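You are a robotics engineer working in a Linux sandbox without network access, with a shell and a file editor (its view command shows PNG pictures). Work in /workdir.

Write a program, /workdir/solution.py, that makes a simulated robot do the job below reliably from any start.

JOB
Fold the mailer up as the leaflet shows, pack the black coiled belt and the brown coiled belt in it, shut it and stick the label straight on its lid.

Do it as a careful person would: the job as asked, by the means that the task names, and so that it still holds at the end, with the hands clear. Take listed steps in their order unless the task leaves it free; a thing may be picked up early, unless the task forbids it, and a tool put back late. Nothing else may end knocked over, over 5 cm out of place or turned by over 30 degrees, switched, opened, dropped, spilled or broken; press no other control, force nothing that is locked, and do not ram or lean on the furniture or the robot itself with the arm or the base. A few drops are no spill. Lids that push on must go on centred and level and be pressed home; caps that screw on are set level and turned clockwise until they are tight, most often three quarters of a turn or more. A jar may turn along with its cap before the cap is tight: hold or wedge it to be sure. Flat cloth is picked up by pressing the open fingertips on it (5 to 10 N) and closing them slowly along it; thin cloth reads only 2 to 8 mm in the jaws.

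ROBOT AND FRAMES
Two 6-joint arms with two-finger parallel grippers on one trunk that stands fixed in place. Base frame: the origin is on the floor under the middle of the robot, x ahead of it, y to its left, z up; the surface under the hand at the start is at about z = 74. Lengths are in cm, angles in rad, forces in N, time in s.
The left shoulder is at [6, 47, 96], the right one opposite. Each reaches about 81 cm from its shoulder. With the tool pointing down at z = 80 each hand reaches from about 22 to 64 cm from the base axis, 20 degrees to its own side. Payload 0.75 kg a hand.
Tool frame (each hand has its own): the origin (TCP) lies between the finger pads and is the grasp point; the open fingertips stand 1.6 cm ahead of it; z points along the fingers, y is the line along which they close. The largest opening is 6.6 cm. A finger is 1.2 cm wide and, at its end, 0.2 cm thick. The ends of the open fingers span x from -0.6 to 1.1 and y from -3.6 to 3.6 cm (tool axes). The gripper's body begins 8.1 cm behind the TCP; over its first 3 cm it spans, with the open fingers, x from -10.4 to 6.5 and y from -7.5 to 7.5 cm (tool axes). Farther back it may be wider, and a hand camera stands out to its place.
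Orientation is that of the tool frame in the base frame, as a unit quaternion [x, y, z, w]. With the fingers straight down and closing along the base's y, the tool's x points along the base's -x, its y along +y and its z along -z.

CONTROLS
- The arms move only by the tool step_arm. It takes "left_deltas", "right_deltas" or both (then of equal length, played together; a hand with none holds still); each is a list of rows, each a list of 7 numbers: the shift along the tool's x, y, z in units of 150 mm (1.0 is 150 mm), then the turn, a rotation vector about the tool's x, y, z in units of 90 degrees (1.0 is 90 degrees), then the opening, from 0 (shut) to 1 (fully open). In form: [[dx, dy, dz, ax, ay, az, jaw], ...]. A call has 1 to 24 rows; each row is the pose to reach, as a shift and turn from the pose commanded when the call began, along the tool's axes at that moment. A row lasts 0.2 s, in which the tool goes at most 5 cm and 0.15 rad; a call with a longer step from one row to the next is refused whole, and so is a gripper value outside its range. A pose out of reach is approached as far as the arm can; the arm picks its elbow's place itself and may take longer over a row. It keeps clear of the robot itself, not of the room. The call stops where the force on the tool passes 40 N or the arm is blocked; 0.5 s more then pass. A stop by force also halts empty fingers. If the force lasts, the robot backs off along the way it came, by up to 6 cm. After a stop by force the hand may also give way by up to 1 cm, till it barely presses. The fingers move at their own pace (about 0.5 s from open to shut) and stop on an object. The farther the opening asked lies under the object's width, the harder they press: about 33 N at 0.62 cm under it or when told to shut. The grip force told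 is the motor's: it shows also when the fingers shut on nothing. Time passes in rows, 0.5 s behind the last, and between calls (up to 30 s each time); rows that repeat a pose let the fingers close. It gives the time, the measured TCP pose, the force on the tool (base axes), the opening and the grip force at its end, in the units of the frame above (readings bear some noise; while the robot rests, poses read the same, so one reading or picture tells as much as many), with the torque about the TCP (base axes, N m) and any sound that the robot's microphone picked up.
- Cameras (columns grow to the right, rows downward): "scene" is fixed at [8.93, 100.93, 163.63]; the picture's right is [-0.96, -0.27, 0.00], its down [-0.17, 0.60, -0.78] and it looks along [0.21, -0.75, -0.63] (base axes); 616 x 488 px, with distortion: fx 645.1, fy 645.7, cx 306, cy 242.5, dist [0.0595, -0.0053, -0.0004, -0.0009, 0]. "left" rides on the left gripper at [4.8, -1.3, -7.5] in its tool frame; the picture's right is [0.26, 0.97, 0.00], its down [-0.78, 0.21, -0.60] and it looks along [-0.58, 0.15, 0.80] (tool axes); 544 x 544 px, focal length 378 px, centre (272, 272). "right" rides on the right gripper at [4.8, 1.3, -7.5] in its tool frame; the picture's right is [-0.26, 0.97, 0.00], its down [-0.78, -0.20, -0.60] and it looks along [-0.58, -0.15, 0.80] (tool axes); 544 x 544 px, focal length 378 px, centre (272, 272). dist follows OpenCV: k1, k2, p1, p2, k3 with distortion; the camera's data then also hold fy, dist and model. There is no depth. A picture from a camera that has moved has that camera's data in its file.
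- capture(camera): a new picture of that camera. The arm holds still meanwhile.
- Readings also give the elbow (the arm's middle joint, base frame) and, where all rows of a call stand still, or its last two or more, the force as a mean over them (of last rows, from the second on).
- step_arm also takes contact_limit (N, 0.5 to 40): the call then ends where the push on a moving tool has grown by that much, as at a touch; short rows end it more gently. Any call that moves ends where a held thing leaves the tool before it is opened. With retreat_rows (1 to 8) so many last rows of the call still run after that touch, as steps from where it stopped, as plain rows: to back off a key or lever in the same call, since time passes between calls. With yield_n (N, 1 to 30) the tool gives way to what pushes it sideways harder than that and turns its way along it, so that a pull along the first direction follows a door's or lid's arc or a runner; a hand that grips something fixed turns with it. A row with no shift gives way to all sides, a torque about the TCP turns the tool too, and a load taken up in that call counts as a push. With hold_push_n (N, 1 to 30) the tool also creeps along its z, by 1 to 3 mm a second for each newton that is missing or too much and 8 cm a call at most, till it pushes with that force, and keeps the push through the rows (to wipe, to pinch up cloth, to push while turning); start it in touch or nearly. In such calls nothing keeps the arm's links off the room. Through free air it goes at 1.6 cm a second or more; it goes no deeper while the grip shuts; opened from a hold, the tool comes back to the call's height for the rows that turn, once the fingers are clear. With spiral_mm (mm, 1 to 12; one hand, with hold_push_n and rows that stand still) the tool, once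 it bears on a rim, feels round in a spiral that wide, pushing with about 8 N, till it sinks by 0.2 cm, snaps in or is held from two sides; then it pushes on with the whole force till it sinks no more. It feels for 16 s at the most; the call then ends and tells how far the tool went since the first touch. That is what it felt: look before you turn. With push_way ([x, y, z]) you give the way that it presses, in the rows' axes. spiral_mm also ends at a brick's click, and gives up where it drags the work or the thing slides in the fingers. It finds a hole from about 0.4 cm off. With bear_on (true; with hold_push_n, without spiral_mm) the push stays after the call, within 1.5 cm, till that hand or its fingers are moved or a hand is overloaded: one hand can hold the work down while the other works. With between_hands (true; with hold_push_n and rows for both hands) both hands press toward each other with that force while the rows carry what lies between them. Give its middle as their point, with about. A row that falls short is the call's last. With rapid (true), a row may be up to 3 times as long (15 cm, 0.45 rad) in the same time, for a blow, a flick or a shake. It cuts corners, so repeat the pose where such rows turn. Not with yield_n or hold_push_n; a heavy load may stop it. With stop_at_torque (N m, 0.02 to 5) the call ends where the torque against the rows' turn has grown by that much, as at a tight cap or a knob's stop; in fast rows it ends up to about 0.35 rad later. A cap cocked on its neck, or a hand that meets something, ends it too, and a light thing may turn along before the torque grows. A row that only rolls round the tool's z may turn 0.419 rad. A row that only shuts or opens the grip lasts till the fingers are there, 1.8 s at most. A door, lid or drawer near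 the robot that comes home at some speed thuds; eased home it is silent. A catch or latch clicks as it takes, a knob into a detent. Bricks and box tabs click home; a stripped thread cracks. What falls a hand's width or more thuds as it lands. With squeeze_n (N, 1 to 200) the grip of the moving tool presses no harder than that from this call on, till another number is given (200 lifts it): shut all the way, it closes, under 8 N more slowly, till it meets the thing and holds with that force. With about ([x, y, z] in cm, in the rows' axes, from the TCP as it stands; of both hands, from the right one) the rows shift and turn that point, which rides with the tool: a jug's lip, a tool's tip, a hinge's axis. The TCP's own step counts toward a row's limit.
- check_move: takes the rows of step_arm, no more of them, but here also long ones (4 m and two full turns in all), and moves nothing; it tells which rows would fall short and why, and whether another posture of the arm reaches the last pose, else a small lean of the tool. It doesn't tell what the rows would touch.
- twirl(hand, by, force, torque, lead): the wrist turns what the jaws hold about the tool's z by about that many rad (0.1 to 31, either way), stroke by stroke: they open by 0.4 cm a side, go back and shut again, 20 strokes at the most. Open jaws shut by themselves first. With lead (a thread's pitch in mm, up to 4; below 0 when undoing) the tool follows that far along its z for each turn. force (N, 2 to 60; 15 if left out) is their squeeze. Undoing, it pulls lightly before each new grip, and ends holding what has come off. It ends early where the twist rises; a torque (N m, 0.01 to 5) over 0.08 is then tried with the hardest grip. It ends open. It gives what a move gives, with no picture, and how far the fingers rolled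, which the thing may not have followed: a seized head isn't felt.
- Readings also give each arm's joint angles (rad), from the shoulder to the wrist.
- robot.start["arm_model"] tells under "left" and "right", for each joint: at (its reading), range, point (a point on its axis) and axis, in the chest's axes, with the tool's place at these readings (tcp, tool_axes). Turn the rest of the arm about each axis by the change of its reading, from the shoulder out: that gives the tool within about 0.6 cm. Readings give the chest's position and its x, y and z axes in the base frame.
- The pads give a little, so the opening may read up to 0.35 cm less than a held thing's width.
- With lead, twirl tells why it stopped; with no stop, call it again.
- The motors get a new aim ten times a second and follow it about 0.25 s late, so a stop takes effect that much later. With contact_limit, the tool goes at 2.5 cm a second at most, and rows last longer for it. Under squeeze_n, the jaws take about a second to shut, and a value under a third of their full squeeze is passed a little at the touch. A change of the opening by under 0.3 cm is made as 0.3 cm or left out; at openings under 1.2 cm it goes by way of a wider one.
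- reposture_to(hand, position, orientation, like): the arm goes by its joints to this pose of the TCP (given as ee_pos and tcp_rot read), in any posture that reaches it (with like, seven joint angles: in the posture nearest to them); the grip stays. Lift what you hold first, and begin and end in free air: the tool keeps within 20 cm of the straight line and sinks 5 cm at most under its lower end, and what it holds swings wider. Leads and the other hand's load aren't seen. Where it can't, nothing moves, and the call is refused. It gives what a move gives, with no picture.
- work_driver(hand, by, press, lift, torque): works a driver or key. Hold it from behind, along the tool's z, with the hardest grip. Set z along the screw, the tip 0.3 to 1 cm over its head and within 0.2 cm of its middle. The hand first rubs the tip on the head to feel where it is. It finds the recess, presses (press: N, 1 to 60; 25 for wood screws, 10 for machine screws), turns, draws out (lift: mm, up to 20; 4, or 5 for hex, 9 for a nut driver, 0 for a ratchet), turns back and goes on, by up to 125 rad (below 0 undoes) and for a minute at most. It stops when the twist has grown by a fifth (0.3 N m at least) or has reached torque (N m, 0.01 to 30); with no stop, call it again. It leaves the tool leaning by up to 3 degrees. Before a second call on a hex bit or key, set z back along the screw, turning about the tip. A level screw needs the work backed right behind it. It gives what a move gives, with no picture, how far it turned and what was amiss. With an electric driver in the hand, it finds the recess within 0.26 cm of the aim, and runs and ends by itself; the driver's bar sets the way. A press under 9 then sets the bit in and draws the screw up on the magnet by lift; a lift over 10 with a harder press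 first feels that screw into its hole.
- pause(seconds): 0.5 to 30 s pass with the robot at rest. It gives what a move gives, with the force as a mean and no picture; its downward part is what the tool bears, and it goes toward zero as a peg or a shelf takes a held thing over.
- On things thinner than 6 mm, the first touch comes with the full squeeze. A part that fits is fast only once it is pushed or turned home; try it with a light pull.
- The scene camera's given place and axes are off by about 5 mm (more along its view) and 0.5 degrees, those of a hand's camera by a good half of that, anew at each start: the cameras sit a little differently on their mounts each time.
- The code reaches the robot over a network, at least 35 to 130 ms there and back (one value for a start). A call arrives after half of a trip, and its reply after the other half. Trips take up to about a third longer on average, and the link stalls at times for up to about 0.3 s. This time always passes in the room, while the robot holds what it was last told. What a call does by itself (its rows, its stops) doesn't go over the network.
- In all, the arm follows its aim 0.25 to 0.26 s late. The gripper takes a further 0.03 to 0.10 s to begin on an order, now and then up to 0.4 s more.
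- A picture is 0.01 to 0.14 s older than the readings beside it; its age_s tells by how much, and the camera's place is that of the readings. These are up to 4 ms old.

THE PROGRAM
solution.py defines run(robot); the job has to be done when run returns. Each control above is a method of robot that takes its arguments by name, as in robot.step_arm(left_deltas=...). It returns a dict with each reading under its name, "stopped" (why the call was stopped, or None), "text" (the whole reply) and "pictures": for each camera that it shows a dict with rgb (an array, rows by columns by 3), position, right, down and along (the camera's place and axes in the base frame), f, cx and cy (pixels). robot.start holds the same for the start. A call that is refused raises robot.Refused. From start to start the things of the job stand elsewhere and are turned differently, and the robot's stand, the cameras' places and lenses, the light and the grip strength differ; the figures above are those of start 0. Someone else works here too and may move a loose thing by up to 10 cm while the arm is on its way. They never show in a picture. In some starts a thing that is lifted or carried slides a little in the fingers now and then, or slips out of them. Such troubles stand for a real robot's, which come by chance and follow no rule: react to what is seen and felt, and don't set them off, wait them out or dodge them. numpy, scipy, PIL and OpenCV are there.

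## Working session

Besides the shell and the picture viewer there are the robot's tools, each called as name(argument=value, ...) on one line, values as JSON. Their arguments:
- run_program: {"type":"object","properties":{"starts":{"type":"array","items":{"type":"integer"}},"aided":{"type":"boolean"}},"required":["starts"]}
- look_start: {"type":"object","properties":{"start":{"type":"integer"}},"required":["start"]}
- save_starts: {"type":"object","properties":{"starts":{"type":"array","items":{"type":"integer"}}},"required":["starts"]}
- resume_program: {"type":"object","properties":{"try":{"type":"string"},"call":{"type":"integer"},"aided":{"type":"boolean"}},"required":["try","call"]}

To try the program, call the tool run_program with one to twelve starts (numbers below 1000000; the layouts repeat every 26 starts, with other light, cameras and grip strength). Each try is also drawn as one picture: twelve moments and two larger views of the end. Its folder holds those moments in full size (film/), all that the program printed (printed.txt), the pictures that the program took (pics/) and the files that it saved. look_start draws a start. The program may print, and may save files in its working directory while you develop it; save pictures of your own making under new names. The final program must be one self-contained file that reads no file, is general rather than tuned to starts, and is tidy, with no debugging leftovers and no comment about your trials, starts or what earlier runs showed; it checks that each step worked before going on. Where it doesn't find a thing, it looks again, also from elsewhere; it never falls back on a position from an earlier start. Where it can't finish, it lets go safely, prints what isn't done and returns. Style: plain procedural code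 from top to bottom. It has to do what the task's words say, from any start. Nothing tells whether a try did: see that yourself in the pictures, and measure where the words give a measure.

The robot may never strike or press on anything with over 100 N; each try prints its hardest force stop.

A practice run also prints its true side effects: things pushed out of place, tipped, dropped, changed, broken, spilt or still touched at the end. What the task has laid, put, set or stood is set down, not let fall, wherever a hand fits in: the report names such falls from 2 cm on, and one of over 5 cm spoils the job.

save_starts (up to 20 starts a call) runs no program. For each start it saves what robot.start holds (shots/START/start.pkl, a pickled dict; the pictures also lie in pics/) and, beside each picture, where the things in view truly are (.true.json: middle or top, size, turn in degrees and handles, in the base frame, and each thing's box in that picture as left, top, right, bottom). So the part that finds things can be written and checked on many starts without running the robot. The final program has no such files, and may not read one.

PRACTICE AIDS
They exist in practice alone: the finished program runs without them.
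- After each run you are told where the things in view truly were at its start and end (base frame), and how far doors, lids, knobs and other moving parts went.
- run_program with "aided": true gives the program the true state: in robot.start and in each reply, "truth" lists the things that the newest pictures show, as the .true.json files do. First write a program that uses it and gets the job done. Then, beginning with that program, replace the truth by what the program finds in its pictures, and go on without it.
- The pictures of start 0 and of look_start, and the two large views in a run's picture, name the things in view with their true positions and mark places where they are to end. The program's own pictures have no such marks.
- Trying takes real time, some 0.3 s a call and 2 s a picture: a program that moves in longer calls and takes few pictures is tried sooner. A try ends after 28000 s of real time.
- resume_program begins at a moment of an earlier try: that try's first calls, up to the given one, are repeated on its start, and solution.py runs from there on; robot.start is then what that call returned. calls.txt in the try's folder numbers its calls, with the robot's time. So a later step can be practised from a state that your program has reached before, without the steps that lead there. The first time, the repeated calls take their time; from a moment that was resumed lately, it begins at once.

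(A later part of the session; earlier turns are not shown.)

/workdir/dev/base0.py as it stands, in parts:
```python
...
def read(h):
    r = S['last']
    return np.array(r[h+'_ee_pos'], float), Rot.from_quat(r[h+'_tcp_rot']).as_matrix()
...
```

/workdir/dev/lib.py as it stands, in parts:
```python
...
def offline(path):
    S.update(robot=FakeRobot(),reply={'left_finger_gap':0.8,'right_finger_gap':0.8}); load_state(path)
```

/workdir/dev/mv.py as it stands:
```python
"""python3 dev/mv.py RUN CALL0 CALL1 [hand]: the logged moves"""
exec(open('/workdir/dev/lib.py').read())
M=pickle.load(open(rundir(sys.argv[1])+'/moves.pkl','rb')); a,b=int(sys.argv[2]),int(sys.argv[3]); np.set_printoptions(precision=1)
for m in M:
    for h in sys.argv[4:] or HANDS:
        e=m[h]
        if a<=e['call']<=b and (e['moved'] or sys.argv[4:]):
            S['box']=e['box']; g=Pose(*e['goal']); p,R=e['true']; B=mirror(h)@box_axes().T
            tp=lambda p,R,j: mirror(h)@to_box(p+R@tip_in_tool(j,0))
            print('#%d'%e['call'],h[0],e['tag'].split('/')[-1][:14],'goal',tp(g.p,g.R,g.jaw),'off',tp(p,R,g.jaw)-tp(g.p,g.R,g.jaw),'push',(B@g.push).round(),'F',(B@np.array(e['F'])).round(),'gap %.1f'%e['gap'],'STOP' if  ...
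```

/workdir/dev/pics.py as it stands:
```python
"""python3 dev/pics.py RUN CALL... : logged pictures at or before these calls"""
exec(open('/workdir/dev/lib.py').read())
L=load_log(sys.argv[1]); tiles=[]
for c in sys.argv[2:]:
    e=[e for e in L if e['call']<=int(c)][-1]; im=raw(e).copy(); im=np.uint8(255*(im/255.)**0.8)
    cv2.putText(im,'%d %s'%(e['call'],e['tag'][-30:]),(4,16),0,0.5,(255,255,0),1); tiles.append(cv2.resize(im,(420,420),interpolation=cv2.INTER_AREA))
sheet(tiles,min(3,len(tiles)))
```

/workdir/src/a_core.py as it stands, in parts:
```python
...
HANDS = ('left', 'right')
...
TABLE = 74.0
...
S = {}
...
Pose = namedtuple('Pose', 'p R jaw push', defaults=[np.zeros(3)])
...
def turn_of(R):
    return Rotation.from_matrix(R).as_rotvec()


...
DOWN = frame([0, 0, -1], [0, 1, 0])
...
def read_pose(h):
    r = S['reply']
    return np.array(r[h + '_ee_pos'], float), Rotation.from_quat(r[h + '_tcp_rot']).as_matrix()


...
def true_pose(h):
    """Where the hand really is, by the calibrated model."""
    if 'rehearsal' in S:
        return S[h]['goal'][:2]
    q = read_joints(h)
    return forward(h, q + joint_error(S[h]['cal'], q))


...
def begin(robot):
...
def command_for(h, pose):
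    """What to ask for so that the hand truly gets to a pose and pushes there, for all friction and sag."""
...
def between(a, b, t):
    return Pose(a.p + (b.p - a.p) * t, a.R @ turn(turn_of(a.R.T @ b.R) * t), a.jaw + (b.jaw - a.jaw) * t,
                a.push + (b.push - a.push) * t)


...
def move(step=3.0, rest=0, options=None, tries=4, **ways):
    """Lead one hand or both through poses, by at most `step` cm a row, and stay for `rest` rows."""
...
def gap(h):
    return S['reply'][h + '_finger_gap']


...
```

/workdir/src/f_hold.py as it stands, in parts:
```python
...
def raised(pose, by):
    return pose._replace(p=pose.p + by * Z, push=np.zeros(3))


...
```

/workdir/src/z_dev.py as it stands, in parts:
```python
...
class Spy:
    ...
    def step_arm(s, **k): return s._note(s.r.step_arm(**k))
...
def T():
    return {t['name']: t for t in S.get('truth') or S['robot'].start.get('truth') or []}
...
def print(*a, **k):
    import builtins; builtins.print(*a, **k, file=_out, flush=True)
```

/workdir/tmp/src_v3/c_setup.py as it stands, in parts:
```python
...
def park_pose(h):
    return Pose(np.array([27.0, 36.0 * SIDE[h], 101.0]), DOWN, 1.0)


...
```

```bash
cd /workdir; export OMP_NUM_THREADS=1 OPENBLAS_NUM_THREADS=1; python3 dev/mv.py 084_start131 195 245 | cut -c1-160; python3 dev/pics.py 084_start131 192 194 224 226 242 244
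```

```text
#195 r lift_off goal [3.1 6.7 3.7] off [-0.2 -0.   0. ] push [0. 0. 0.] F [ 3. -4. -4.] gap 0.0 
#196 l travel goal [-23.7  33.1  25.3] off [-0.3 -0.  -0.3] push [0. 0. 0.] F [ 4. -0.  2.] gap 6.6 
#197 r travel goal [-2.6 35.8 25.3] off [-0.1  0.  -0.1] push [0. 0. 0.] F [-0.  1. -2.] gap 6.6 
#198 l travel goal [-9.7 23.2 10.5] off [-0.1 -0.1  0. ] push [0. 0. 0.] F [-4.  2.  1.] gap 2.1 
#199 l travel goal [-3.  18.   3.3] off [ 0.1 -0.1  0.2] push [0. 0. 0.] F [-4.  2.  2.] gap 0.0 
#200 l touch_down goal [-3.  18.   1.5] off [-0.  -0.   0.1] push [0. 0. 0.] F [0. 0. 2.] gap 0.0 
#201 l touch_down goal [-3.  18.  -0.1] off [-0.  -0.   0.5] push [0. 0. 0.] F [-3.  2. 10.] gap 0.0 
#202 l hold goal [-3.  18.   0.4] off [-0.  -0.1 -0. ] push [  0.   0. -13.] F [ 2. -1. 12.] gap 0.0 
#203 r travel goal [-3.  18.   3.3] off [-0.2 -0.2  0.1] push [0. 0. 0.] F [-1.  4.  3.] gap 0.0 
#204 r touch_down goal [-3.  18.   1.5] off [-0.2 -0.2  0.2] push [0. 0. 0.] F [ 1. -1.  2.] gap 0.0 
#205 r touch_down goal [-3.  18.  -0.1] off [-0.3 -0.2  0.4] push [0. 0. 0.] F [-1.  3. 13.] gap 0.0 
#206 r hold goal [-3.  18.   0.3] off [-0.3 -0.1  0. ] push [  0.   0. -13.] F [ 3. -3. 12.] gap 0.0 
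#207 l carry goal [-3.  18.   0.4] off [ 2.   1.8 -0. ] push [  0.   0. -13.] F [ 2.  8. 16.] gap 0.0 
#207 r carry goal [-3.  18.   0.3] off [-0.3 -0.4  0. ] push [  0.   0. -13.] F [ 2. -6.  4.] gap 0.0 
#208 l drag goal [-3.  18.   0.4] off [ 1.6  1.3 -0. ] push [ -4.  -3. -13.] F [ 4.  9. 19.] gap 0.0 
#208 r drag goal [-3.  18.   0.3] off [-0.3  0.1  0. ] push [  1.   1. -13.] F [ 2. -1.  4.] gap 0.0 
#209 l drag goal [-3.  18.   0.4] off [1.5 1.2 0. ] push [ -7.  -6. -13.] F [ 5. 11. 14.] gap 0.0 
#209 r drag goal [-3.  18.   0.3] off [-0.3  0.2  0. ] push [  1.   1. -13.] F [-1.  1.  7.] gap 0.0 
#210 l drag goal [-1.6 19.1  0.4] off [0. 0. 0.] push [0. 0. 0.] F [ 5. 11. 15.] gap 0.0 STOP
#210 r drag goal [-3.  18.   0.3] off [-0.2  0.2  0. ] push [  2.   0. -13.] F [-3.  2.  6.] gap 0.0 STOP
#211 l lift_off goal [-1.6 19.1  3.4] off [-3.5 -2.3 -1.1] push [0. 0. 0.] F [ 2. -1. -4.] gap 0.0 
#212 l clear_hands goal [-2.3 19.   8.4] off [-3.4 -2.1 -1.1] push [0. 0. 0.] F [-0. -0. -4.] gap 0.0 
#213 l travel goal [-8.3 38.1 19.8] off [-2.3 -1.7 -1.3] push [0. 0. 0.] F [ 4. -3.  0.] gap 4.5 
#214 l travel goal [-11.1  46.8  25.3] off [-1.5 -1.6 -1.2] push [0. 0. 0.] F [ 4. -2.  1.] gap 6.6 
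#215 r lift_off goal [-3.  18.   3.3] off [-0.1 -0.3  0. ] push [0. 0. 0.] F [ 0.  1. -5.] gap 0.0 
#216 r clear_hands goal [-3.7 18.   8.2] off [-0.1 -0.1 -0.1] push [0. 0. 0.] F [ 0.  0. -4.] gap 0.0 
#217 r travel goal [-4.8 24.9 25.3] off [-0.3 -0.  -0.3] push [0. 0. 0.] F [ 1. -1. -3.] gap 6.6 
#218 r travel goal [-8.2  6.2 22.4] off [-0.2  0.2  0.1] push [0. 0. 0.] F [-1.  4.  0.] gap 6.6 
#220 r travel goal [-1.2 18.8 17.4] off [-0.2 -0.  -0. ] push [0. 0. 0.] F [ 5. -1. -1.] gap 6.6 
#222 r travel goal [-5.3 26.6 25.3] off [-0.3  0.  -0.1] push [0. 0. 0.] F [ 4. -3.  1.] gap 6.6 
#223 l travel goal [-6.9  6.7 22.9] off [-3.8 -1.7 -1.2] push [0. 0. 0.] F [-2.  5.  1.] gap 6.6 
#225 l travel goal [-1.8 18.3 17.8] off [-3.4 -2.3 -1.3] push [0. 0. 0.] F [ 1. -0.  2.] gap 6.6 
#227 l travel goal [-13.6  44.8  25.3] off [-1.4 -1.6 -1.3] push [0. 0. 0.] F [ 3. -1.  1.] gap 6.6 
#228 r travel goal [ 0.  17.   3.5] off [-0.3 -0.3  0.1] push [0. 0. 0.] F [-3.  3.  4.] gap 0.0 
#229 r touch_down goal [ 0.  17.   1.7] off [-0.2 -0.3  0.1] push [0. 0. 0.] F [-3.  2.  3.] gap 0.0 
#230 r touch_down goal [ 0. 17.  0.] off [-0.1 -0.5  0.4] push [0. 0. 0.] F [-5.  5. 13.] gap 0.0 
#231 r hold goal [ 0.  17.   0.4] off [-0.2 -0.4 -0. ] push [  0.   0. -24.] F [ 5. -5. 18.] gap 0.0 
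#232 l travel goal [ 6.3 13.8  7. ] off [-3.9 -3.2 -1.1] push [0. 0. 0.] F [-4.  2.  3.] gap 3.1 
#233 l pinch goal [6.5 9.8 3.2] off [-4.1 -3.2 -1.3] push [0. 0. 0.] F [-5.  3.  2.] gap 0.0 
#234 l overfold_back_ goal [4.5 9.6 3.5] off [-4.1 -2.8 -1.3] push [0. 0. 0.] F [ 1. -1. -3.] gap 0.0 
#235 l overfold_back_ goal [2.9 9.1 2.9] off [-4.3 -2.7 -1.4] push [0. 0. 0.] F [ 5. -8. -4.] gap 0.0 
#237 l overfold_back_ goal [ 5.7 10.   3.4] off [-4.2 -3.  -1.4] push [0. 0. 0.] F [ 7. -5. -5.] gap 0.0 
#238 l let_go goal [ 6.9 14.2  5.8] off [-3.7 -2.8 -1.3] push [0. 0. 0.] F [ 6. -4. -5.] gap 2.0 
#239 l travel goal [-3.  11.4 18.6] off [-3.6 -2.2 -1.3] push [0. 0. 0.] F [ 3. -8. -0.] gap 5.4 
#240 l travel goal [-7.5  7.5 22.5] off [-3.8 -1.8 -1.2] push [0. 0. 0.] F [ 2. -7. -1.] gap 6.5 
#242 l travel goal [-4.  14.3 19.3] off [-3.3 -2.1 -1.2] push [0. 0. 0.] F [-4.  5. -0.] gap 6.5 
#243 l travel goal [-1.8 18.3 17.8] off [-3.3 -2.3 -1.3] push [0. 0. 0.] F [ 0. -1.  1.] gap 6.5 
#245 l clear_hands goal [-0.5 21.5 21.4] off [-2.8 -2.5 -1.3] push [0. 0. 0.] F [ 1. -0. -3.] gap 6.5 
```

```bash
cd /workdir; export OMP_NUM_THREADS=1 OPENBLAS_NUM_THREADS=1; cat > tmp/oor.py <<'E'
exec(open('/workdir/dev/lib.py').read())
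for f in sorted(glob.glob('runs/*/moves.pkl')):
    try: M=pickle.load(open(f,'rb'))
    except Exception as e: continue
    for i,m in enumerate(M):
        s=m['left'].get('stopped')
        if s and 'short by' in s:
            print(f.split('/')[1], m['left'].get('call'), s[:330])
            for k in range(i-1,min(i+4,len(M))):
                print('     ',[np.round(M[k][h]['sent'][0]-M[k][h]['read'][0],2).tolist() for h in HANDS])
E
python3 tmp/oor.py | tail -90 | cut -c1-400
```

```text
Traceback (most recent call last):
  File "/workdir/tmp/oor.py", line 6, in <module>
    s=m['left'].get('stopped')
      ~^^^^^^^^
TypeError: tuple indices must be integers or slices, not str
```

```bash
cd /workdir; export OMP_NUM_THREADS=1 OPENBLAS_NUM_THREADS=1; sed -i "s/        s=m\['left'\].get('stopped')/        if not isinstance(m,dict) or 'left' not in m: break\n        s=m['left'].get('stopped')/" tmp/oor.py; python3 tmp/oor.py | tail -72 | cut -c1-400
```

```text
Traceback (most recent call last):
  File "/workdir/tmp/oor.py", line 8, in <module>
    if s and 'short by' in s:
             ^^^^^^^^^^^^^^^
TypeError: argument of type 'bool' is not iterable
```

```bash
cd /workdir; export OMP_NUM_THREADS=1 OPENBLAS_NUM_THREADS=1; sed -i "s/if s and 'short by' in s:/if isinstance(s,str) and 'short by' in s:/" tmp/oor.py; python3 tmp/oor.py | tail -72 | cut -c1-400; grep -rh "out of reach" runs/*/out.txt runs/*/printed.txt 2>/dev/null | cut -c1-400 | awk 'length>200' | head -5
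```

```text
074_start1 96 row 7 (row 7: joint 2 at its end (1 is at the shoulder); short by 0.6 cm and 0.052 rad)
      [[0.26, -0.33, 1.65], [-2.14, -2.43, -4.07]]
      [[0.0, 0.0, 0.0], [-2.13, -2.42, -4.07]]
      [[0.38, -0.1, 2.23], [-2.13, -2.42, -4.07]]
      [[-0.17, 0.36, 2.04], [-2.13, -2.42, -4.07]]
      [[-0.14, 0.34, 2.05], [-0.06, 0.13, 0.79]]
074_start1 173 row 7 (row 7: joint 2 at its end (1 is at the shoulder); short by 0.8 cm and 0.07 rad)
      [[0.14, 0.11, -0.05], [-2.16, -2.6, -4.47]]
      [[0.0, 0.0, 0.0], [-2.16, -2.6, -4.48]]
      [[-0.28, 0.1, -2.41], [-2.16, -2.59, -4.48]]
      [[0.0, 0.0, 0.0], [0.0, 0.0, 0.0]]
      [[1.06, -1.02, 2.1], [-2.02, -2.73, -4.5]]
074_start3 108 row 8 (row 8: joint 2 at its end (1 is at the shoulder); short by 1.3 cm and 0.105 rad)
      [[0.38, -0.47, 1.72], [-2.0, -2.7, -4.46]]
      [[0.0, 0.0, 0.0], [-2.0, -2.7, -4.46]]
      [[0.26, 0.14, 0.44], [-2.0, -2.7, -4.46]]
      [[0.0, 0.0, 0.0], [0.0, 0.0, 0.0]]
      [[-1.13, 1.37, -2.55], [-1.9, -2.7, -4.46]]
079_start105 23 row 10 (row 10: joint 5 at its end (1 is at the shoulder); short by 0.7 cm and 0.105 rad)
      [[0.02, 0.14, 0.09], [0.07, -0.03, -0.08]]
      [[0.05, 0.12, 0.12], [0.0, 0.0, 0.0]]
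      [[0.06, 0.11, 0.12], [0.19, 0.1, 1.25]]
      [[0.07, 0.1, 0.12], [0.08, -0.17, 0.62]]
      [[0.08, 0.1, 0.12], [0.13, 0.11, -0.02]]
079_start129 23 row 6 (row 6: joint 5 at its end (1 is at the shoulder); short by 0.9 cm and 0.105 rad)
      [[0.02, 0.11, 0.21], [0.19, 0.08, -0.09]]
      [[0.04, 0.12, 0.22], [0.0, 0.0, 0.0]]
      [[0.06, 0.11, 0.22], [0.64, 0.26, 1.16]]
      [[0.07, 0.11, 0.22], [0.24, -0.13, 0.19]]
      [[0.08, 0.1, 0.22], [0.17, -0.02, -0.11]]
080_start114 751 row 1 (row 1: joint 2 at its end (1 is at the shoulder); short by 0.9 cm and 0.0 rad)
      [[0.13, 0.22, -0.14], [-0.25, 0.3, -0.13]]
      [[0.13, 0.21, -0.13], [0.0, 0.0, 0.0]]
      [[-0.0, 0.14, 1.89], [0.05, 0.03, 0.15]]
      [[-0.03, 0.06, 0.15], [0.08, 0.03, 0.2]]
      [[0.06, 0.1, -0.05], [0.08, 0.04, 0.19]]
080_start129 23 row 6 (row 6: joint 5 at its end (1 is at the shoulder); short by 0.9 cm and 0.105 rad)
      [[0.04, 0.12, 0.25], [0.14, 0.11, -0.08]]
      [[0.05, 0.11, 0.24], [0.0, 0.0, 0.0]]
      [[0.07, 0.1, 0.25], [0.7, 0.37, 1.2]]
      [[0.08, 0.1, 0.25], [0.19, -0.04, 0.01]]
      [[0.09, 0.09, 0.24], [0.12, 0.03, -0.17]]
080_start129 69 row 4 (row 4: joint 2, 6 at its end (1 is at the shoulder); short by 0.8 cm and 0.0 rad)
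      [[-0.04, -0.11, 0.19], [0.31, -0.03, -0.96]]
      [[-0.04, -0.11, 0.19], [0.0, 0.0, 0.0]]
      [[0.07, -0.09, 0.41], [0.01, 0.01, 0.05]]
      [[-0.14, -0.09, -0.39], [0.01, 0.01, 0.13]]
      [[-0.1, -0.11, -0.33], [0.39, 0.49, 2.66]]
080_start129 98 row 6 (row 6: joint 6 at its end (1 is at the shoulder); short by 2.1 cm and 0.017 rad)
      [[0.15, 0.08, 0.15], [0.15, 0.29, 0.64]]
      [[0.13, 0.09, 0.16], [0.0, 0.0, 0.0]]
      [[0.1, 0.22, 1.69], [0.0, 0.0, 0.02]]
      [[-0.12, 0.19, 0.06], [-0.02, 0.01, 0.13]]
      [[-0.14, 0.22, 0.03], [-0.02, 0.01, 0.16]]
080_start129 116 row 4 (row 4: joint 2, 6 at its end (1 is at the shoulder); short by 0.8 cm and 0.0 rad)
      [[0.15, 0.16, 1.27], [0.25, -0.13, 0.12]]
      [[0.13, 0.17, 1.23], [0.0, 0.0, 0.0]]
      [[-0.02, -0.11, 1.74], [0.0, 0.01, 0.04]]
      [[0.06, 0.0, 0.19], [-0.01, 0.03, 0.18]]
      [[-0.02, 0.2, -0.1], [-0.01, 0.03, 0.21]]
084_start131 210 row 1 (row 1: the arm would meet the robot's body; short by 1.0 cm and 0.017 rad)
      [[-4.24, -1.99, -1.11], [0.01, -0.34, -0.21]]
      [[0.0, 0.0, 0.0], [0.22, -0.1, -0.12]]
      [[3.99, 1.45, 2.25], [0.18, -0.04, -0.11]]
      [[3.67, 1.34, 2.26], [0.17, -0.06, -0.11]]
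      [[2.29, 1.73, 1.43], [0.07, -0.15, -0.15]]
084_start155 461 row 5 (row 5: joint 2 at its end (1 is at the shoulder); short by 0.4 cm and 0.017 rad)
      [[0.0, 0.14, -0.14], [-1.94, -2.04, -3.55]]
      [[0.0, 0.0, 0.0], [-1.94, -2.03, -3.56]]
      [[0.07, 0.07, 4.01], [-1.93, -2.03, -3.56]]
      [[-0.11, -0.13, 1.16], [-1.93, -2.02, -3.56]]
      [[-0.07, -0.15, 1.17], [-0.01, -0.23, 0.6]]
dict_keys(['stopped', 'text', 'time_s', 'left_ee_pos', 'left_tcp_rot', 'left_contact_force', 'left_torque', 'left_finger_gap', 'left_grasp_force', 'left_joint angles', 'left_elbow', 'right_ee_pos', 'right_tcp_rot', 'right_contact_force', 'right_torque', 'right_finger_gap', 'right_grasp_force', 'right_joint angles', 'right_elbow', 'right hand out of reach, approached as far as the arm can', "left j
```

View /workdir/runs/084_start131/film.png

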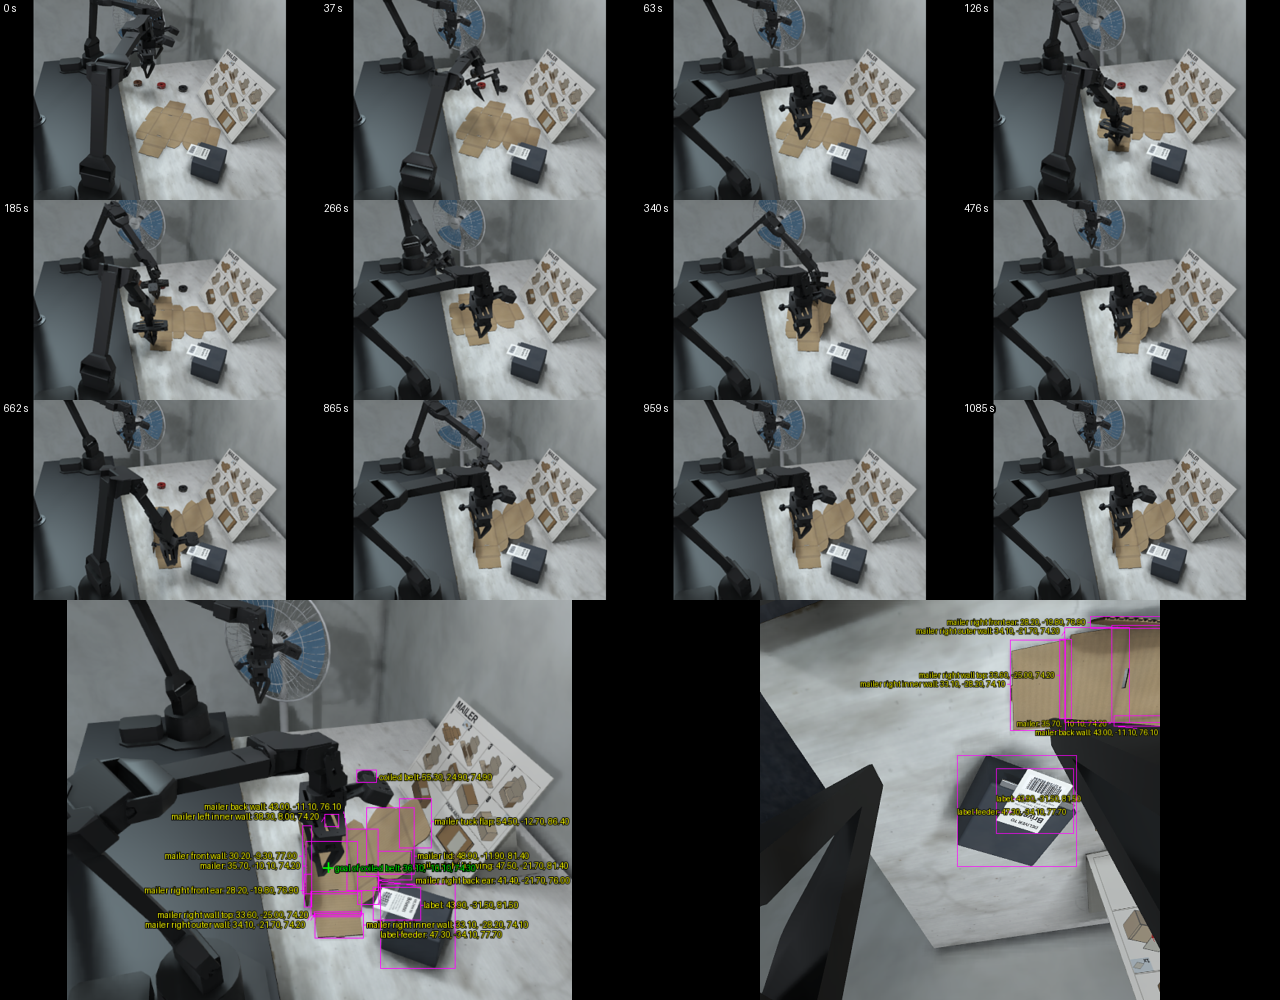

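```bash
cd /workdir; export OMP_NUM_THREADS=1 OPENBLAS_NUM_THREADS=1; python3 dev/mv.py 084_start131 50 125 | grep -E "hold|carry|drag" | cut -c1-160; python3 - <<'E'
exec(open('/workdir/dev/lib.py').read())
for n in (49,72,76,99,123,152,160,194,221):
    offline('runs/084_start131/s%d.pkl'%n); print(n,S['box']*[1,1,57.3],S['label'],S['belts'],S['edge'])
E
```

```text
#55 l hold goal [-3.  18.   0.4] off [-0.1  0.1 -0. ] push [  0.   0. -13.] F [ 2. -1. 16.] gap 0.0 
#59 r hold goal [ 0.  18.   0.3] off [-0.2  0.1 -0. ] push [  0.   0. -13.] F [ 1.  1. 14.] gap 0.0 
#60 l carry goal [-2.3 17.8  0.4] off [ 0.6  0.6 -0.3] push [  0.   0. -13.] F [ 6. -5.  0.] gap 0.0 
#60 r carry goal [-0.2 18.2  0.3] off [-1.  -0.1 -0. ] push [  0.   0. -13.] F [-12.   8.  23.] gap 0.0 
#61 l carry goal [-3.  18.   0.4] off [ 0.7  0.5 -0.3] push [  0.   0. -13.] F [ 6. -4.  0.] gap 0.0 
#61 r carry goal [ 0.  18.   0.3] off [-0.9 -0.1 -0. ] push [  0.   0. -13.] F [-10.   7.  22.] gap 0.0 
#62 l drag goal [-3.  18.   0.4] off [ 0.4  0.5 -0.3] push [ -1.  -1. -13.] F [ 5. -3.  1.] gap 0.0 
#62 r drag goal [ 0.  18.   0.3] off [-0.7 -0.2 -0. ] push [  2.   0. -13.] F [-9.  5. 15.] gap 0.0 
#63 l drag goal [-3.  18.   0.4] off [-0.4  0.1 -0.3] push [ -2.  -2. -13.] F [-1. -0. -2.] gap 0.0 
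#63 r drag goal [ 0.  18.   0.3] off [-0.3 -0.2  0. ] push [  3.   1. -13.] F [-6.  1.  8.] gap 0.0 
#64 l drag goal [-3.  18.   0.4] off [-0.3  0.1 -0.3] push [ -1.  -2. -13.] F [-0. -1. -2.] gap 0.0 
#64 r drag goal [ 0.  18.   0.3] off [-0.3 -0.2  0. ] push [  4.   1. -13.] F [-6.  1.  8.] gap 0.0 
#83 l hold goal [-3.  18.   0.4] off [-0.1 -0.  -0. ] push [  0.   0. -13.] F [ 0.  1. 15.] gap 0.0 
#87 r hold goal [-3.  18.   0.2] off [-0.1 -0.1 -0. ] push [  0.   0. -13.] F [ 1. -4. 14.] gap 0.0 
#88 l carry goal [-3.  18.   0.4] off [ 0.2  0.5 -0.3] push [  0.   0. -13.] F [ 4. -3. -1.] gap 0.0 
#88 r carry goal [-3.  18.   0.2] off [ 0.2  0.7 -0. ] push [  0.   0. -13.] F [-4. 11. 21.] gap 0.0 
#89 l drag goal [-3.  18.   0.4] off [ 0.1  0.5 -0.3] push [ -0.  -1. -13.] F [ 4. -2. -2.] gap 0.0 
#89 r drag goal [-3.  18.   0.2] off [0.2 0.6 0. ] push [ -0.  -1. -13.] F [-2.  8. 14.] gap 0.0 
#90 l drag goal [-3.  18.   0.4] off [-0.3  0.2 -0.3] push [ -1.  -2. -13.] F [ 0. -0. -3.] gap 0.0 
#90 r drag goal [-3.  18.   0.2] off [-0.1 -0.1  0. ] push [ -1.  -3. -13.] F [-1.  4.  5.] gap 0.0 
#105 l hold goal [-3.  18.   0.3] off [-0.1 -0.1 -0. ] push [  0.   0. -13.] F [ 0. -1. 14.] gap 0.0 
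#109 r hold goal [-3.  18.   0.3] off [-0.1 -0.  -0. ] push [  0.   0. -13.] F [ 1. -3. 15.] gap 0.0 
#110 l carry goal [-3.  18.   0.3] off [ 0.2  0.1 -0. ] push [  0.   0. -13.] F [ 5. -5.  3.] gap 0.0 
#110 r carry goal [-3.  18.   0.3] off [ 0.5  0.5 -0. ] push [  0.   0. -13.] F [-2.  8. 16.] gap 0.0 
#111 l drag goal [-3.  18.   0.3] off [ 0.2  0.1 -0. ] push [ -0.  -0. -13.] F [ 4. -3.  4.] gap 0.0 
#111 r drag goal [-3.  18.   0.3] off [ 0.5  0.5 -0. ] push [ -1.  -1. -13.] F [-1. 10. 16.] gap 0.0 
#112 l drag goal [-3.  18.   0.3] off [0.1 0.2 0. ] push [ -1.  -0. -13.] F [ 4. -3.  4.] gap 0.0 
#112 r drag goal [-3.  18.   0.3] off [ 0.5  0.4 -0. ] push [ -2.  -2. -13.] F [ 0.  7. 17.] gap 0.0 
#113 l drag goal [-3.  18.   0.3] off [0.1 0.2 0. ] push [ -1.  -1. -13.] F [ 5. -2.  4.] gap 0.0 
#113 r drag goal [-3.  18.   0.3] off [ 0.5  0.4 -0. ] push [ -3.  -3. -13.] F [ 2.  9. 17.] gap 0.0 
#114 l drag goal [-3.  18.   0.3] off [0.1 0.2 0. ] push [ -1.  -1. -13.] F [3. 1. 4.] gap 0.0 
#114 r drag goal [-3.  18.   0.3] off [ 0.5  0.4 -0. ] push [ -4.  -3. -13.] F [ 1. 10. 15.] gap 0.0 
49 [ 36.63  -4.53 -33.02] [ 43.5  -31.    -0.68] {'black': array([53.5, 25. ]), 'red': array([42.5, 31. ]), 'brown': array([29.5, 36.5])} (array([1.  , 0.02]), np.float64(18.0))
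72 [ 36.13  -0.11 -14.36] [ 43.5  -31.    -0.68] {'black': array([53.5, 25. ]), 'red': array([42.5, 31. ]), 'brown': array([29.5, 36.5])} (array([1.  , 0.02]), np.float64(18.0))
76 [ 36.04  -0.22 -14.48] [ 43.5  -31.    -0.68] {'black': array([53.5, 25. ]), 'red': array([42.5, 31. ]), 'brown': array([29.5, 36.5])} (array([1.  , 0.02]), np.float64(18.0))
99 [34.06  2.14 -8.44] [ 43.5  -31.    -0.68] {'black': array([53.5, 25. ]), 'red': array([42.5, 31. ]), 'brown': array([29.5, 36.5])} (array([1.  , 0.02]), np.float64(18.0))
123 [31.72  4.2  -1.56] [ 43.5  -31.    -0.68] {'black': array([53.5, 25. ]), 'red': array([42.5, 31. ]), 'brown': array([29.5, 36.5])} (array([1.  , 0.02]), np.float64(18.0))
152 [ 39.19  -1.43 -14.11] [ 43.5  -31.    -0.68] {'black': array([53.5, 25. ]), 'red': array([42.5, 31. ]), 'brown': array([29.5, 36.5])} (array([1.  , 0.02]), np.float64(18.0))
160 [ 39.22  -2.22 -15.98] [ 43.5  -31.    -0.68] {'black': array([53.5, 25. ]), 'red': array([42.5, 31. ]), 'brown': array([29.5, 36.5])} (array([1.  , 0.02]), np.float64(18.0))
194 [ 39.64  -2.58 -17.03] [ 43.5  -31.    -0.68] {'black': array([53.5, 25. ]), 'red': array([42.5, 31. ]), 'brown': array([29.5, 36.5])} (array([1.  , 0.02]), np.float64(18.0))
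221 [ 35.03 -10.14  -6.65] [ 43.5  -31.    -0.68] {'black': array([53.5, 25. ]), 'red': array([42.5, 31. ]), 'brown': array([29.5, 36.5])} (array([1.  , 0.02]), np.float64(18.0))
```

```bash
cd /workdir; cat build.sh; cat dev/x3.py; cat > dev/x4.py <<'E'
def run(robot):
    begin(robot); h='left'
    def show(w): print(w, 'sent-read', S[h]['sent'][0]-read_pose(h)[0], 'rot', turn_of(read_pose(h)[1].T@S[h]['sent'][1])*57.3, 'off', true_pose(h)[0]-S[h]['goal'].p, 't', S['reply']['time_s'], flush=True)
    def anchor():
        p,R=S[h]['sent']
        r=robot.reposture_to(hand=h, position=list(map(float,p)), orientation=list(map(float,Rotation.from_matrix(R).as_quat())), like=S['reply'][h+'_joint angles'])
        S['reply']=r; print('   text:', r['text'][:300].replace('\n',' | '), '| stopped', r['stopped'])
    move(step=4, left=park_pose('left'), right=park_pose('right')); show('park')
    anchor(); show('anchored')
    move(step=4, left=raised(park_pose('left'),-6)); move(step=4, left=park_pose('left')); show('park again')
    # out of reach in free air
    for target in ([75,36,101],[8,10,98]):
        path=[between(S[h]['goal'],Pose(np.array(target,float),DOWN,1.0),t) for t in np.linspace(0,1,25)[1:]]
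        p0,R0=S[h]['sent']; cmds=[command_for(h,q) for q in path]
        cmds=[(q.p,q.R) for q in path]
        rows=[[*(R0.T@(p-p0)/15),*(turn_of(R0.T@R)/(np.pi/2)),1.0] for p,R in cmds]
        r=S['reply']=robot.step_arm(left_deltas=rows)
        print(r['text'][:700].replace('\n',' | '))
        cut=' '.join(str(r[k]) for k in r if 'out of reach' in k); n=int(re.search(r'row (\d+)',cut).group(1))
        print('row',n,'cmd',cmds[n-1][0],'prev',cmds[n-2][0],'read',read_pose(h)[0])
        S[h].update(sent=cmds[n-2],goal=path[n-2]); anchor(); show('anchored')
        move(step=4, left=raised(park_pose('left'),-6)); move(step=4, left=park_pose('left')); show('park again')
    # while pressing on the table
    P=Pose(np.array([30,45,TABLE+1.2]),DOWN,0.0)
    move(left=[raised(P,8),P]); show('down'); move(left=P._replace(push=-15*Z)); show('pressing'); print(S['reply']['left_contact_force'])
    try: anchor()
    except robot.Refused as e: print('refused',e)
    show('anchored'); print(S['reply']['left_contact_force'], gap(h))
    move(left=[P,raised(P,8)]); move(step=4, left=raised(park_pose('left'),-6)); move(step=4, left=park_pose('left')); show('park again')
E
./build.sh dev/x4.py
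```

```text
#!/bin/bash
cd /workdir; cat src/[a-y]_*.py src/z_dev.py $1 > solution.py; python3 -c "import ast;ast.parse(open('/workdir/solution.py').read())"
def run(robot):
    try:
        resume(robot, '/workdir/runs/080_start119/s424.pkl'); PEEK[:] = ['outer', 'top', 'inner', 'ear', 'front', 'back']
        observe('left')
        roll_side_wall('left'); observe('left')
    except Trouble as e: print('TROUBLE', e)
    finally: dump(); import builtins; builtins.print(open('out.txt').read())
```

run_program(starts=[0], aided=true)

```text
start 0: the program crashed; ended at 2 s after 1 calls; force stops 0; side effects: none; picture: runs/085_start0/film.png
truly, at the start (base frame, cm): mailer middle [28.7, 4.7, 74.1], turned -110.0 degrees; coiled belt middle [27.4, 33.0, 74.9], turned -168.0 degrees; mailer inside top [29.1, 4.6, 74.3], turned -110.0 degrees; coiled belt middle [59.0, 10.9, 74.9], turned 33.0 degrees; label middle [38.0, -30.9, 81.5], turned -101.0 degrees; mailer right back ear middle [32.4, -8.1, 74.1], turned to 0.0 degrees (shut 90.0, open 0.0); mailer right lid wing middle [40.4, -10.1, 74.1], turned to 0.0 degrees (shut 90.0, open 0.0); mailer right outer wall middle [24.6, -6.3, 74.1], turned to -0.0 degrees (shut 90.0, open 0.0); mailer right wall top middle [23.5, -9.4, 74.1], turned to -0.0 degrees (shut 90.0, open 0.0); mailer right inner wall middle [22.4, -12.4, 74.1], turned to -0.0 degrees (shut 90.0, open 0.0); mailer back wall middle [36.3, 1.9, 74.1], turned to -0.0 degrees (shut 90.0, open 0.0); mailer lid middle [43.8, -0.9, 74.1], turned to -0.0 degrees (shut 90.0, open 0.0); mailer left outer wall middle [32.9, 15.8, 74.1], turned to -0.0 degrees (shut 90.0, open 0.0); mailer left wall top middle [34.0, 18.8, 74.1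], turned to -0.0 degrees (shut 90.0, open 0.0); mailer left front ear middle [25.0, 17.6, 74.1], turned to -0.0 degrees (shut 90.0, open 0.0); mailer left inner wall middle [35.1, 21.8, 74.1], turned to -0.0 degrees (shut 90.0, open 0.0)
truly, at the end (base frame, cm): mailer middle [28.7, 4.7, 74.1], turned -110.0 degrees; coiled belt middle [27.4, 33.0, 74.9], turned -168.0 degrees; mailer inside top [29.1, 4.6, 74.3], turned -110.0 degrees; coiled belt middle [59.0, 10.9, 74.9], turned 33.0 degrees; label middle [38.0, -30.9, 81.5], turned -101.0 degrees; label feeder middle [42.2, -31.7, 77.7], turned -101.0 degrees; coiled belt middle [43.4, 30.8, 74.9], turned -130.0 degrees; mailer left inner wall middle [35.1, 21.8, 74.1], turned to -0.0 degrees (shut 90.0, open 0.0); mailer left front ear middle [25.0, 17.6, 74.1], turned to -0.0 degrees (shut 90.0, open 0.0); mailer left wall top middle [34.0, 18.8, 74.1], turned to -0.0 degrees (shut 90.0, open 0.0); mailer left outer wall middle [32.9, 15.8, 74.1], turned to -0.0 degrees (shut 90.0, open 0.0); mailer right inner wall middle [22.4, -12.4, 74.1], turned to -0.0 degrees (shut 90.0, open 0.0); mailer right wall top middle [23.5, -9.4, 74.1], turned to -0.0 degrees (shut 90.0, open 0.0); mailer left back ear middle [39.9, 12.0, 74.1], turned to 0.0 degrees (shut 90.0, open 0.0); mailer right back ear middle [32.4, -8.1, 74.1], turned to 0.0 degrees (shut 90.0, open 0.0); mailer front wall middle [21.2, 7.5, 74.1], turned to 0.0 degrees (shut 90.0, open 0.0)
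truly, parts that move: mailer right back ear turns from 90 (shut) to 0 (open) degrees: 0 at the start, 0 to 0 on the way, 0 at the end; mailer right lid wing turns from 90 (shut) to 0 (open) degrees: 0 at the start, 0 to 0 on the way, 0 at the end; mailer right outer wall turns from 90 (shut) to 0 (open) degrees: -0 at the start, -0 to -0 on the way, -0 at the end; mailer right wall top turns from 90 (shut) to 0 (open) degrees: -0 at the start, -0 to -0 on the way, -0 at the end; mailer right inner wall turns from 90 (shut) to 0 (open) degrees: -0 at the start, -0 to -0 on the way, -0 at the end; mailer back wall turns from 90 (shut) to 0 (open) degrees: -0 at the start, -0 to -0 on the way, -0 at the end; mailer lid turns from 90 (shut) to 0 (open) degrees: -0 at the start, -0 to -0 on the way, -0 at the end; mailer left outer wall turns from 90 (shut) to 0 (open) degrees: -0 at the start, -0 to -0 on the way, -0 at the end
Traceback (most recent call last):
  File "solution.py", line 2432, in run
    move(step=4, left=park_pose('left'), right=park_pose('right')); show('park')
                                                                    ~~~~^^^^^^^^
  File "solution.py", line 2427, in show
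    def show(w): print(w, 'sent-read', S[h]['sent'][0]-read_pose(h)[0], 'rot', turn_of(read_pose(h)[1].T@S[h]['sent'][1])*57.3, 'off', true_pose(h)[0]-S[h]['goal'].p, 't', S['reply']['time_s'], flush=True)
                 ~~~~~^^^^^^^^^^^^^^^^^^^^^^^^^^^^^^^^^^^^^^^^^^^^^^^^^^^^^^^^^^^^^^^^^^^^^^^^^^^^^^^^^^^^^^^^^^^^^^^^^^^^^^^^^^^^^^^^^^^^^^^^^^^^^^^^^^^^^^^^^^^^^^^^^^^^^^^^^^^^^^^^^^^^^^^^^^^^^^^^^^^^^^^
  File "solution.py", line 2424, in print
    import builtins; builtins.print(*a, **k, file=_out, flush=True)
                     ~~~~~~~~~~~~~~^^^^^^^^^^^^^^^^^^^^^^^^^^^^^^^^
TypeError: print() got multiple values for keyword argument 'flush'
```

```bash
cd /workdir; sed -i 's/, flush=True)$/)/' dev/x4.py; ./build.sh dev/x4.py
```

```text
(no output)
```

run_program(starts=[0], aided=true)

```text
start 0: the program crashed; ended at 19 s after 9 calls; force stops 0; side effects: none; picture: runs/086_start0/film.png
truly, at the start (base frame, cm): mailer middle [28.7, 4.7, 74.1], turned -110.0 degrees; coiled belt middle [27.4, 33.0, 74.9], turned -168.0 degrees; mailer inside top [29.1, 4.6, 74.3], turned -110.0 degrees; coiled belt middle [59.0, 10.9, 74.9], turned 33.0 degrees; label middle [38.0, -30.9, 81.5], turned -101.0 degrees; mailer right back ear middle [32.4, -8.1, 74.1], turned to 0.0 degrees (shut 90.0, open 0.0); mailer right lid wing middle [40.4, -10.1, 74.1], turned to 0.0 degrees (shut 90.0, open 0.0); mailer right outer wall middle [24.6, -6.3, 74.1], turned to -0.0 degrees (shut 90.0, open 0.0); mailer right wall top middle [23.5, -9.4, 74.1], turned to -0.0 degrees (shut 90.0, open 0.0); mailer right inner wall middle [22.4, -12.4, 74.1], turned to -0.0 degrees (shut 90.0, open 0.0); mailer back wall middle [36.3, 1.9, 74.1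], turned to -0.0 degrees (shut 90.0, open 0.0); mailer lid middle [43.8, -0.9, 74.1], turned to -0.0 degrees (shut 90.0, open 0.0); mailer left outer wall middle [32.9, 15.8, 74.1], turned to -0.0 degrees (shut 90.0, open 0.0); mailer left wall top middle [34.0, 18.8, 74.1], turned to -0.0 degrees (shut 90.0, open 0.0); mailer left front ear middle [25.0, 17.6, 74.1], turned to -0.0 degrees (shut 90.0, open 0.0); mailer left inner wall middle [35.1, 21.8, 74.1], turned to -0.0 degrees (shut 90.0, open 0.0)
truly, at the end (base frame, cm): mailer middle [28.7, 4.7, 74.1], turned -110.0 degrees; coiled belt middle [27.4, 33.0, 74.9], turned -168.0 degrees; mailer inside top [29.1, 4.6, 74.3], turned -110.0 degrees; coiled belt middle [59.0, 10.9, 74.9], turned 33.0 degrees; label middle [38.0, -30.9, 81.5], turned -101.0 degrees; mailer front wall middle [21.2, 7.5, 74.1], turned to 0.0 degrees (shut 90.0, open 0.0); label feeder middle [42.2, -31.7, 77.7], turned -101.0 degrees; mailer right front ear middle [17.5, -2.6, 74.1], turned to -0.0 degrees (shut 90.0, open 0.0); mailer left front ear middle [25.0, 17.6, 74.1], turned to -0.0 degrees (shut 90.0, open 0.0); mailer right outer wall middle [24.6, -6.3, 74.1], turned to -0.0 degrees (shut 90.0, open 0.0); mailer left outer wall middle [32.9, 15.8, 74.1], turned to -0.0 degrees (shut 90.0, open 0.0); mailer right wall top middle [23.5, -9.4, 74.1], turned to -0.0 degrees (shut 90.0, open 0.0); mailer left wall top middle [34.0, 18.8, 74.1], turned to -0.0 degrees (shut 90.0, open 0.0); mailer right inner wall middle [22.4, -12.4, 74.1], turned to -0.0 degrees (shut 90.0, open 0.0); mailer left inner wall middle [35.1, 21.8, 74.1], turned to -0.0 degrees (shut 90.0, open 0.0); mailer back wall middle [36.3, 1.9, 74.1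], turned to -0.0 degrees (shut 90.0, open 0.0)
truly, parts that move: mailer right back ear turns from 90 (shut) to 0 (open) degrees: 0 at the start, 0 to 0 on the way, 0 at the end; mailer right lid wing turns from 90 (shut) to 0 (open) degrees: 0 at the start, 0 to 0 on the way, 0 at the end; mailer right outer wall turns from 90 (shut) to 0 (open) degrees: -0 at the start, -0 to -0 on the way, -0 at the end; mailer right wall top turns from 90 (shut) to 0 (open) degrees: -0 at the start, -0 to -0 on the way, -0 at the end; mailer right inner wall turns from 90 (shut) to 0 (open) degrees: -0 at the start, -0 to -0 on the way, -0 at the end; mailer back wall turns from 90 (shut) to 0 (open) degrees: -0 at the start, -0 to -0 on the way, -0 at the end; mailer lid turns from 90 (shut) to 0 (open) degrees: -0 at the start, -0 to -0 on the way, -0 at the end; mailer left outer wall turns from 90 (shut) to 0 (open) degrees: -0 at the start, -0 to -0 on the way, -0 at the end
Traceback (most recent call last):
  File "solution.py", line 2443, in run
    cut=' '.join(str(r[k]) for k in r if 'out of reach' in k); n=int(re.search(r'row (\d+)',cut).group(1))
                                                                     ^^^^^^^^^^^^^^^^^^^^^^^^^^^^^^^^^
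AttributeError: 'NoneType' object has no attribute 'group'
```

```bash
cd /workdir; cat runs/086_start0/out.txt | cut -c1-900
```

```text
park sent-read [-0.19  0.15 -0.08] rot [ 0.08 -0.37 -0.29] off [ 0.07 -0.06 -0.04] t 2.1
   text: time_s: 2.9 | left_ee_pos: [26.88, 36.14, 100.69] | left_tcp_rot: [-0.001, 1.0, 0.002, -0.007] | left_contact_force: [2.6, -1.8, 2.5] | left_torque: [0.0, 0.13, -0.03] | left_finger_gap: 6.59 | left_grasp_force: 0.1 | left_joint angles: [0.476, -0.384, 0.0, 2.135, 0.003, 1.403, 0.478] | left_elbow: [0.9, 49.59, 126 | stopped None
anchored sent-read [-0.   -0.05  0.19] rot [ 0.31 -0.71  0.06] off [-0.12  0.14 -0.31] t 2.9
park again sent-read [ 0.26 -0.13  1.  ] rot [ 0.79 -1.53  0.17] off [-0.15  0.1  -0.69] t 4.8
time_s: 8.8 | left_ee_pos: [59.92, 35.83, 99.98] | left_tcp_rot: [0.0, 1.0, 0.002, -0.012] | left_contact_force: [-6.9, 1.2, -1.4] | left_torque: [-0.08, -0.16, 0.01] | left_finger_gap: 6.59 | left_grasp_force: 0.1 | left_joint angles: [0.204, 0.915, 0.0, 0.302, 0.002, 1.95, 0.202] | left_elbow: [32.8, 41.4, 109.59] | left hand out of reach, approached as far as the arm can: row 17 (row 17: the arm is stretched; short by 0.9 cm and 0.0 rad) | right_ee_pos: [26.8, -36.09, 100.86] | right_tcp_rot: [-0.001, 1.0, 0.002, -0.004] | right_contact_force: [3.7, 1.7, 0.6] | right_torque: [-0.02, -0.14, 0.0] | right_finger_gap: 6.59 | right_grasp_force: 0.1 | right_joint angles: [0.476, -0.391, 0.0, 2.136, 0.009, 1.403, 0.473] | right_
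row 17 cmd [ 61.  36. 101.] prev [ 59.  36. 101.] read [59.92 35.83 99.98]
   text: time_s: 10.0 | left_ee_pos: [59.16, 35.98, 98.9] | left_tcp_rot: [0.0, 1.0, 0.003, -0.019] | left_contact_force: [16.4, -4.0, 3.8] | left_torque: [-0.02, 0.19, 0.02] | left_finger_gap: 6.59 | left_grasp_force: 0.0 | left_joint angles: [0.204, 0.805, 0.0, 0.552, 0.002, 1.824, 0.202] | left_elbow: [31.2, 41.8, 112.51 | stopped None
anchored sent-read [-0.16  0.02  2.1 ] rot [ 0.34 -2.18  0.  ] off [ 0.16 -0.02 -2.1 ] t 10.0
park again sent-read [ 0.35 -0.1   0.98] rot [ 0.68 -1.3   0.14] off [-0.3  -0.04 -0.67] t 13.5
time_s: 18.9 | left_ee_pos: [8.12, 10.32, 97.47] | left_tcp_rot: [0.002, 1.0, 0.009, -0.001] | left_contact_force: [-0.1, 5.8, -2.2] | left_torque: [-0.17, -0.06, -0.03] | left_finger_gap: 6.59 | left_grasp_force: 0.0 | left_joint angles: [1.513, 0.073, 0.0, 1.768, 0.002, 1.316, 1.508] | left_elbow: [6.49, 38.9, 125.52] | right_ee_pos: [26.73, -36.16, 100.84] | right_tcp_rot: [0.0, 1.0, 0.002, -0.004] | right_contact_force: [2.0, 1.0, 0.1] | right_torque: [0.01, -0.05, 0.02] | right_finger_gap: 6.59 | right_grasp_force: 0.1 | right_joint angles: [0.476, -0.393, 0.0, 2.138, 0.009, 1.405, 0.473] | right_elbow: [0.69, -49.71, 125.99] | left joints allow a turn about the tool's z of: [4.538, -1.396] | chest position: [-0.0, 0.01, 
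```

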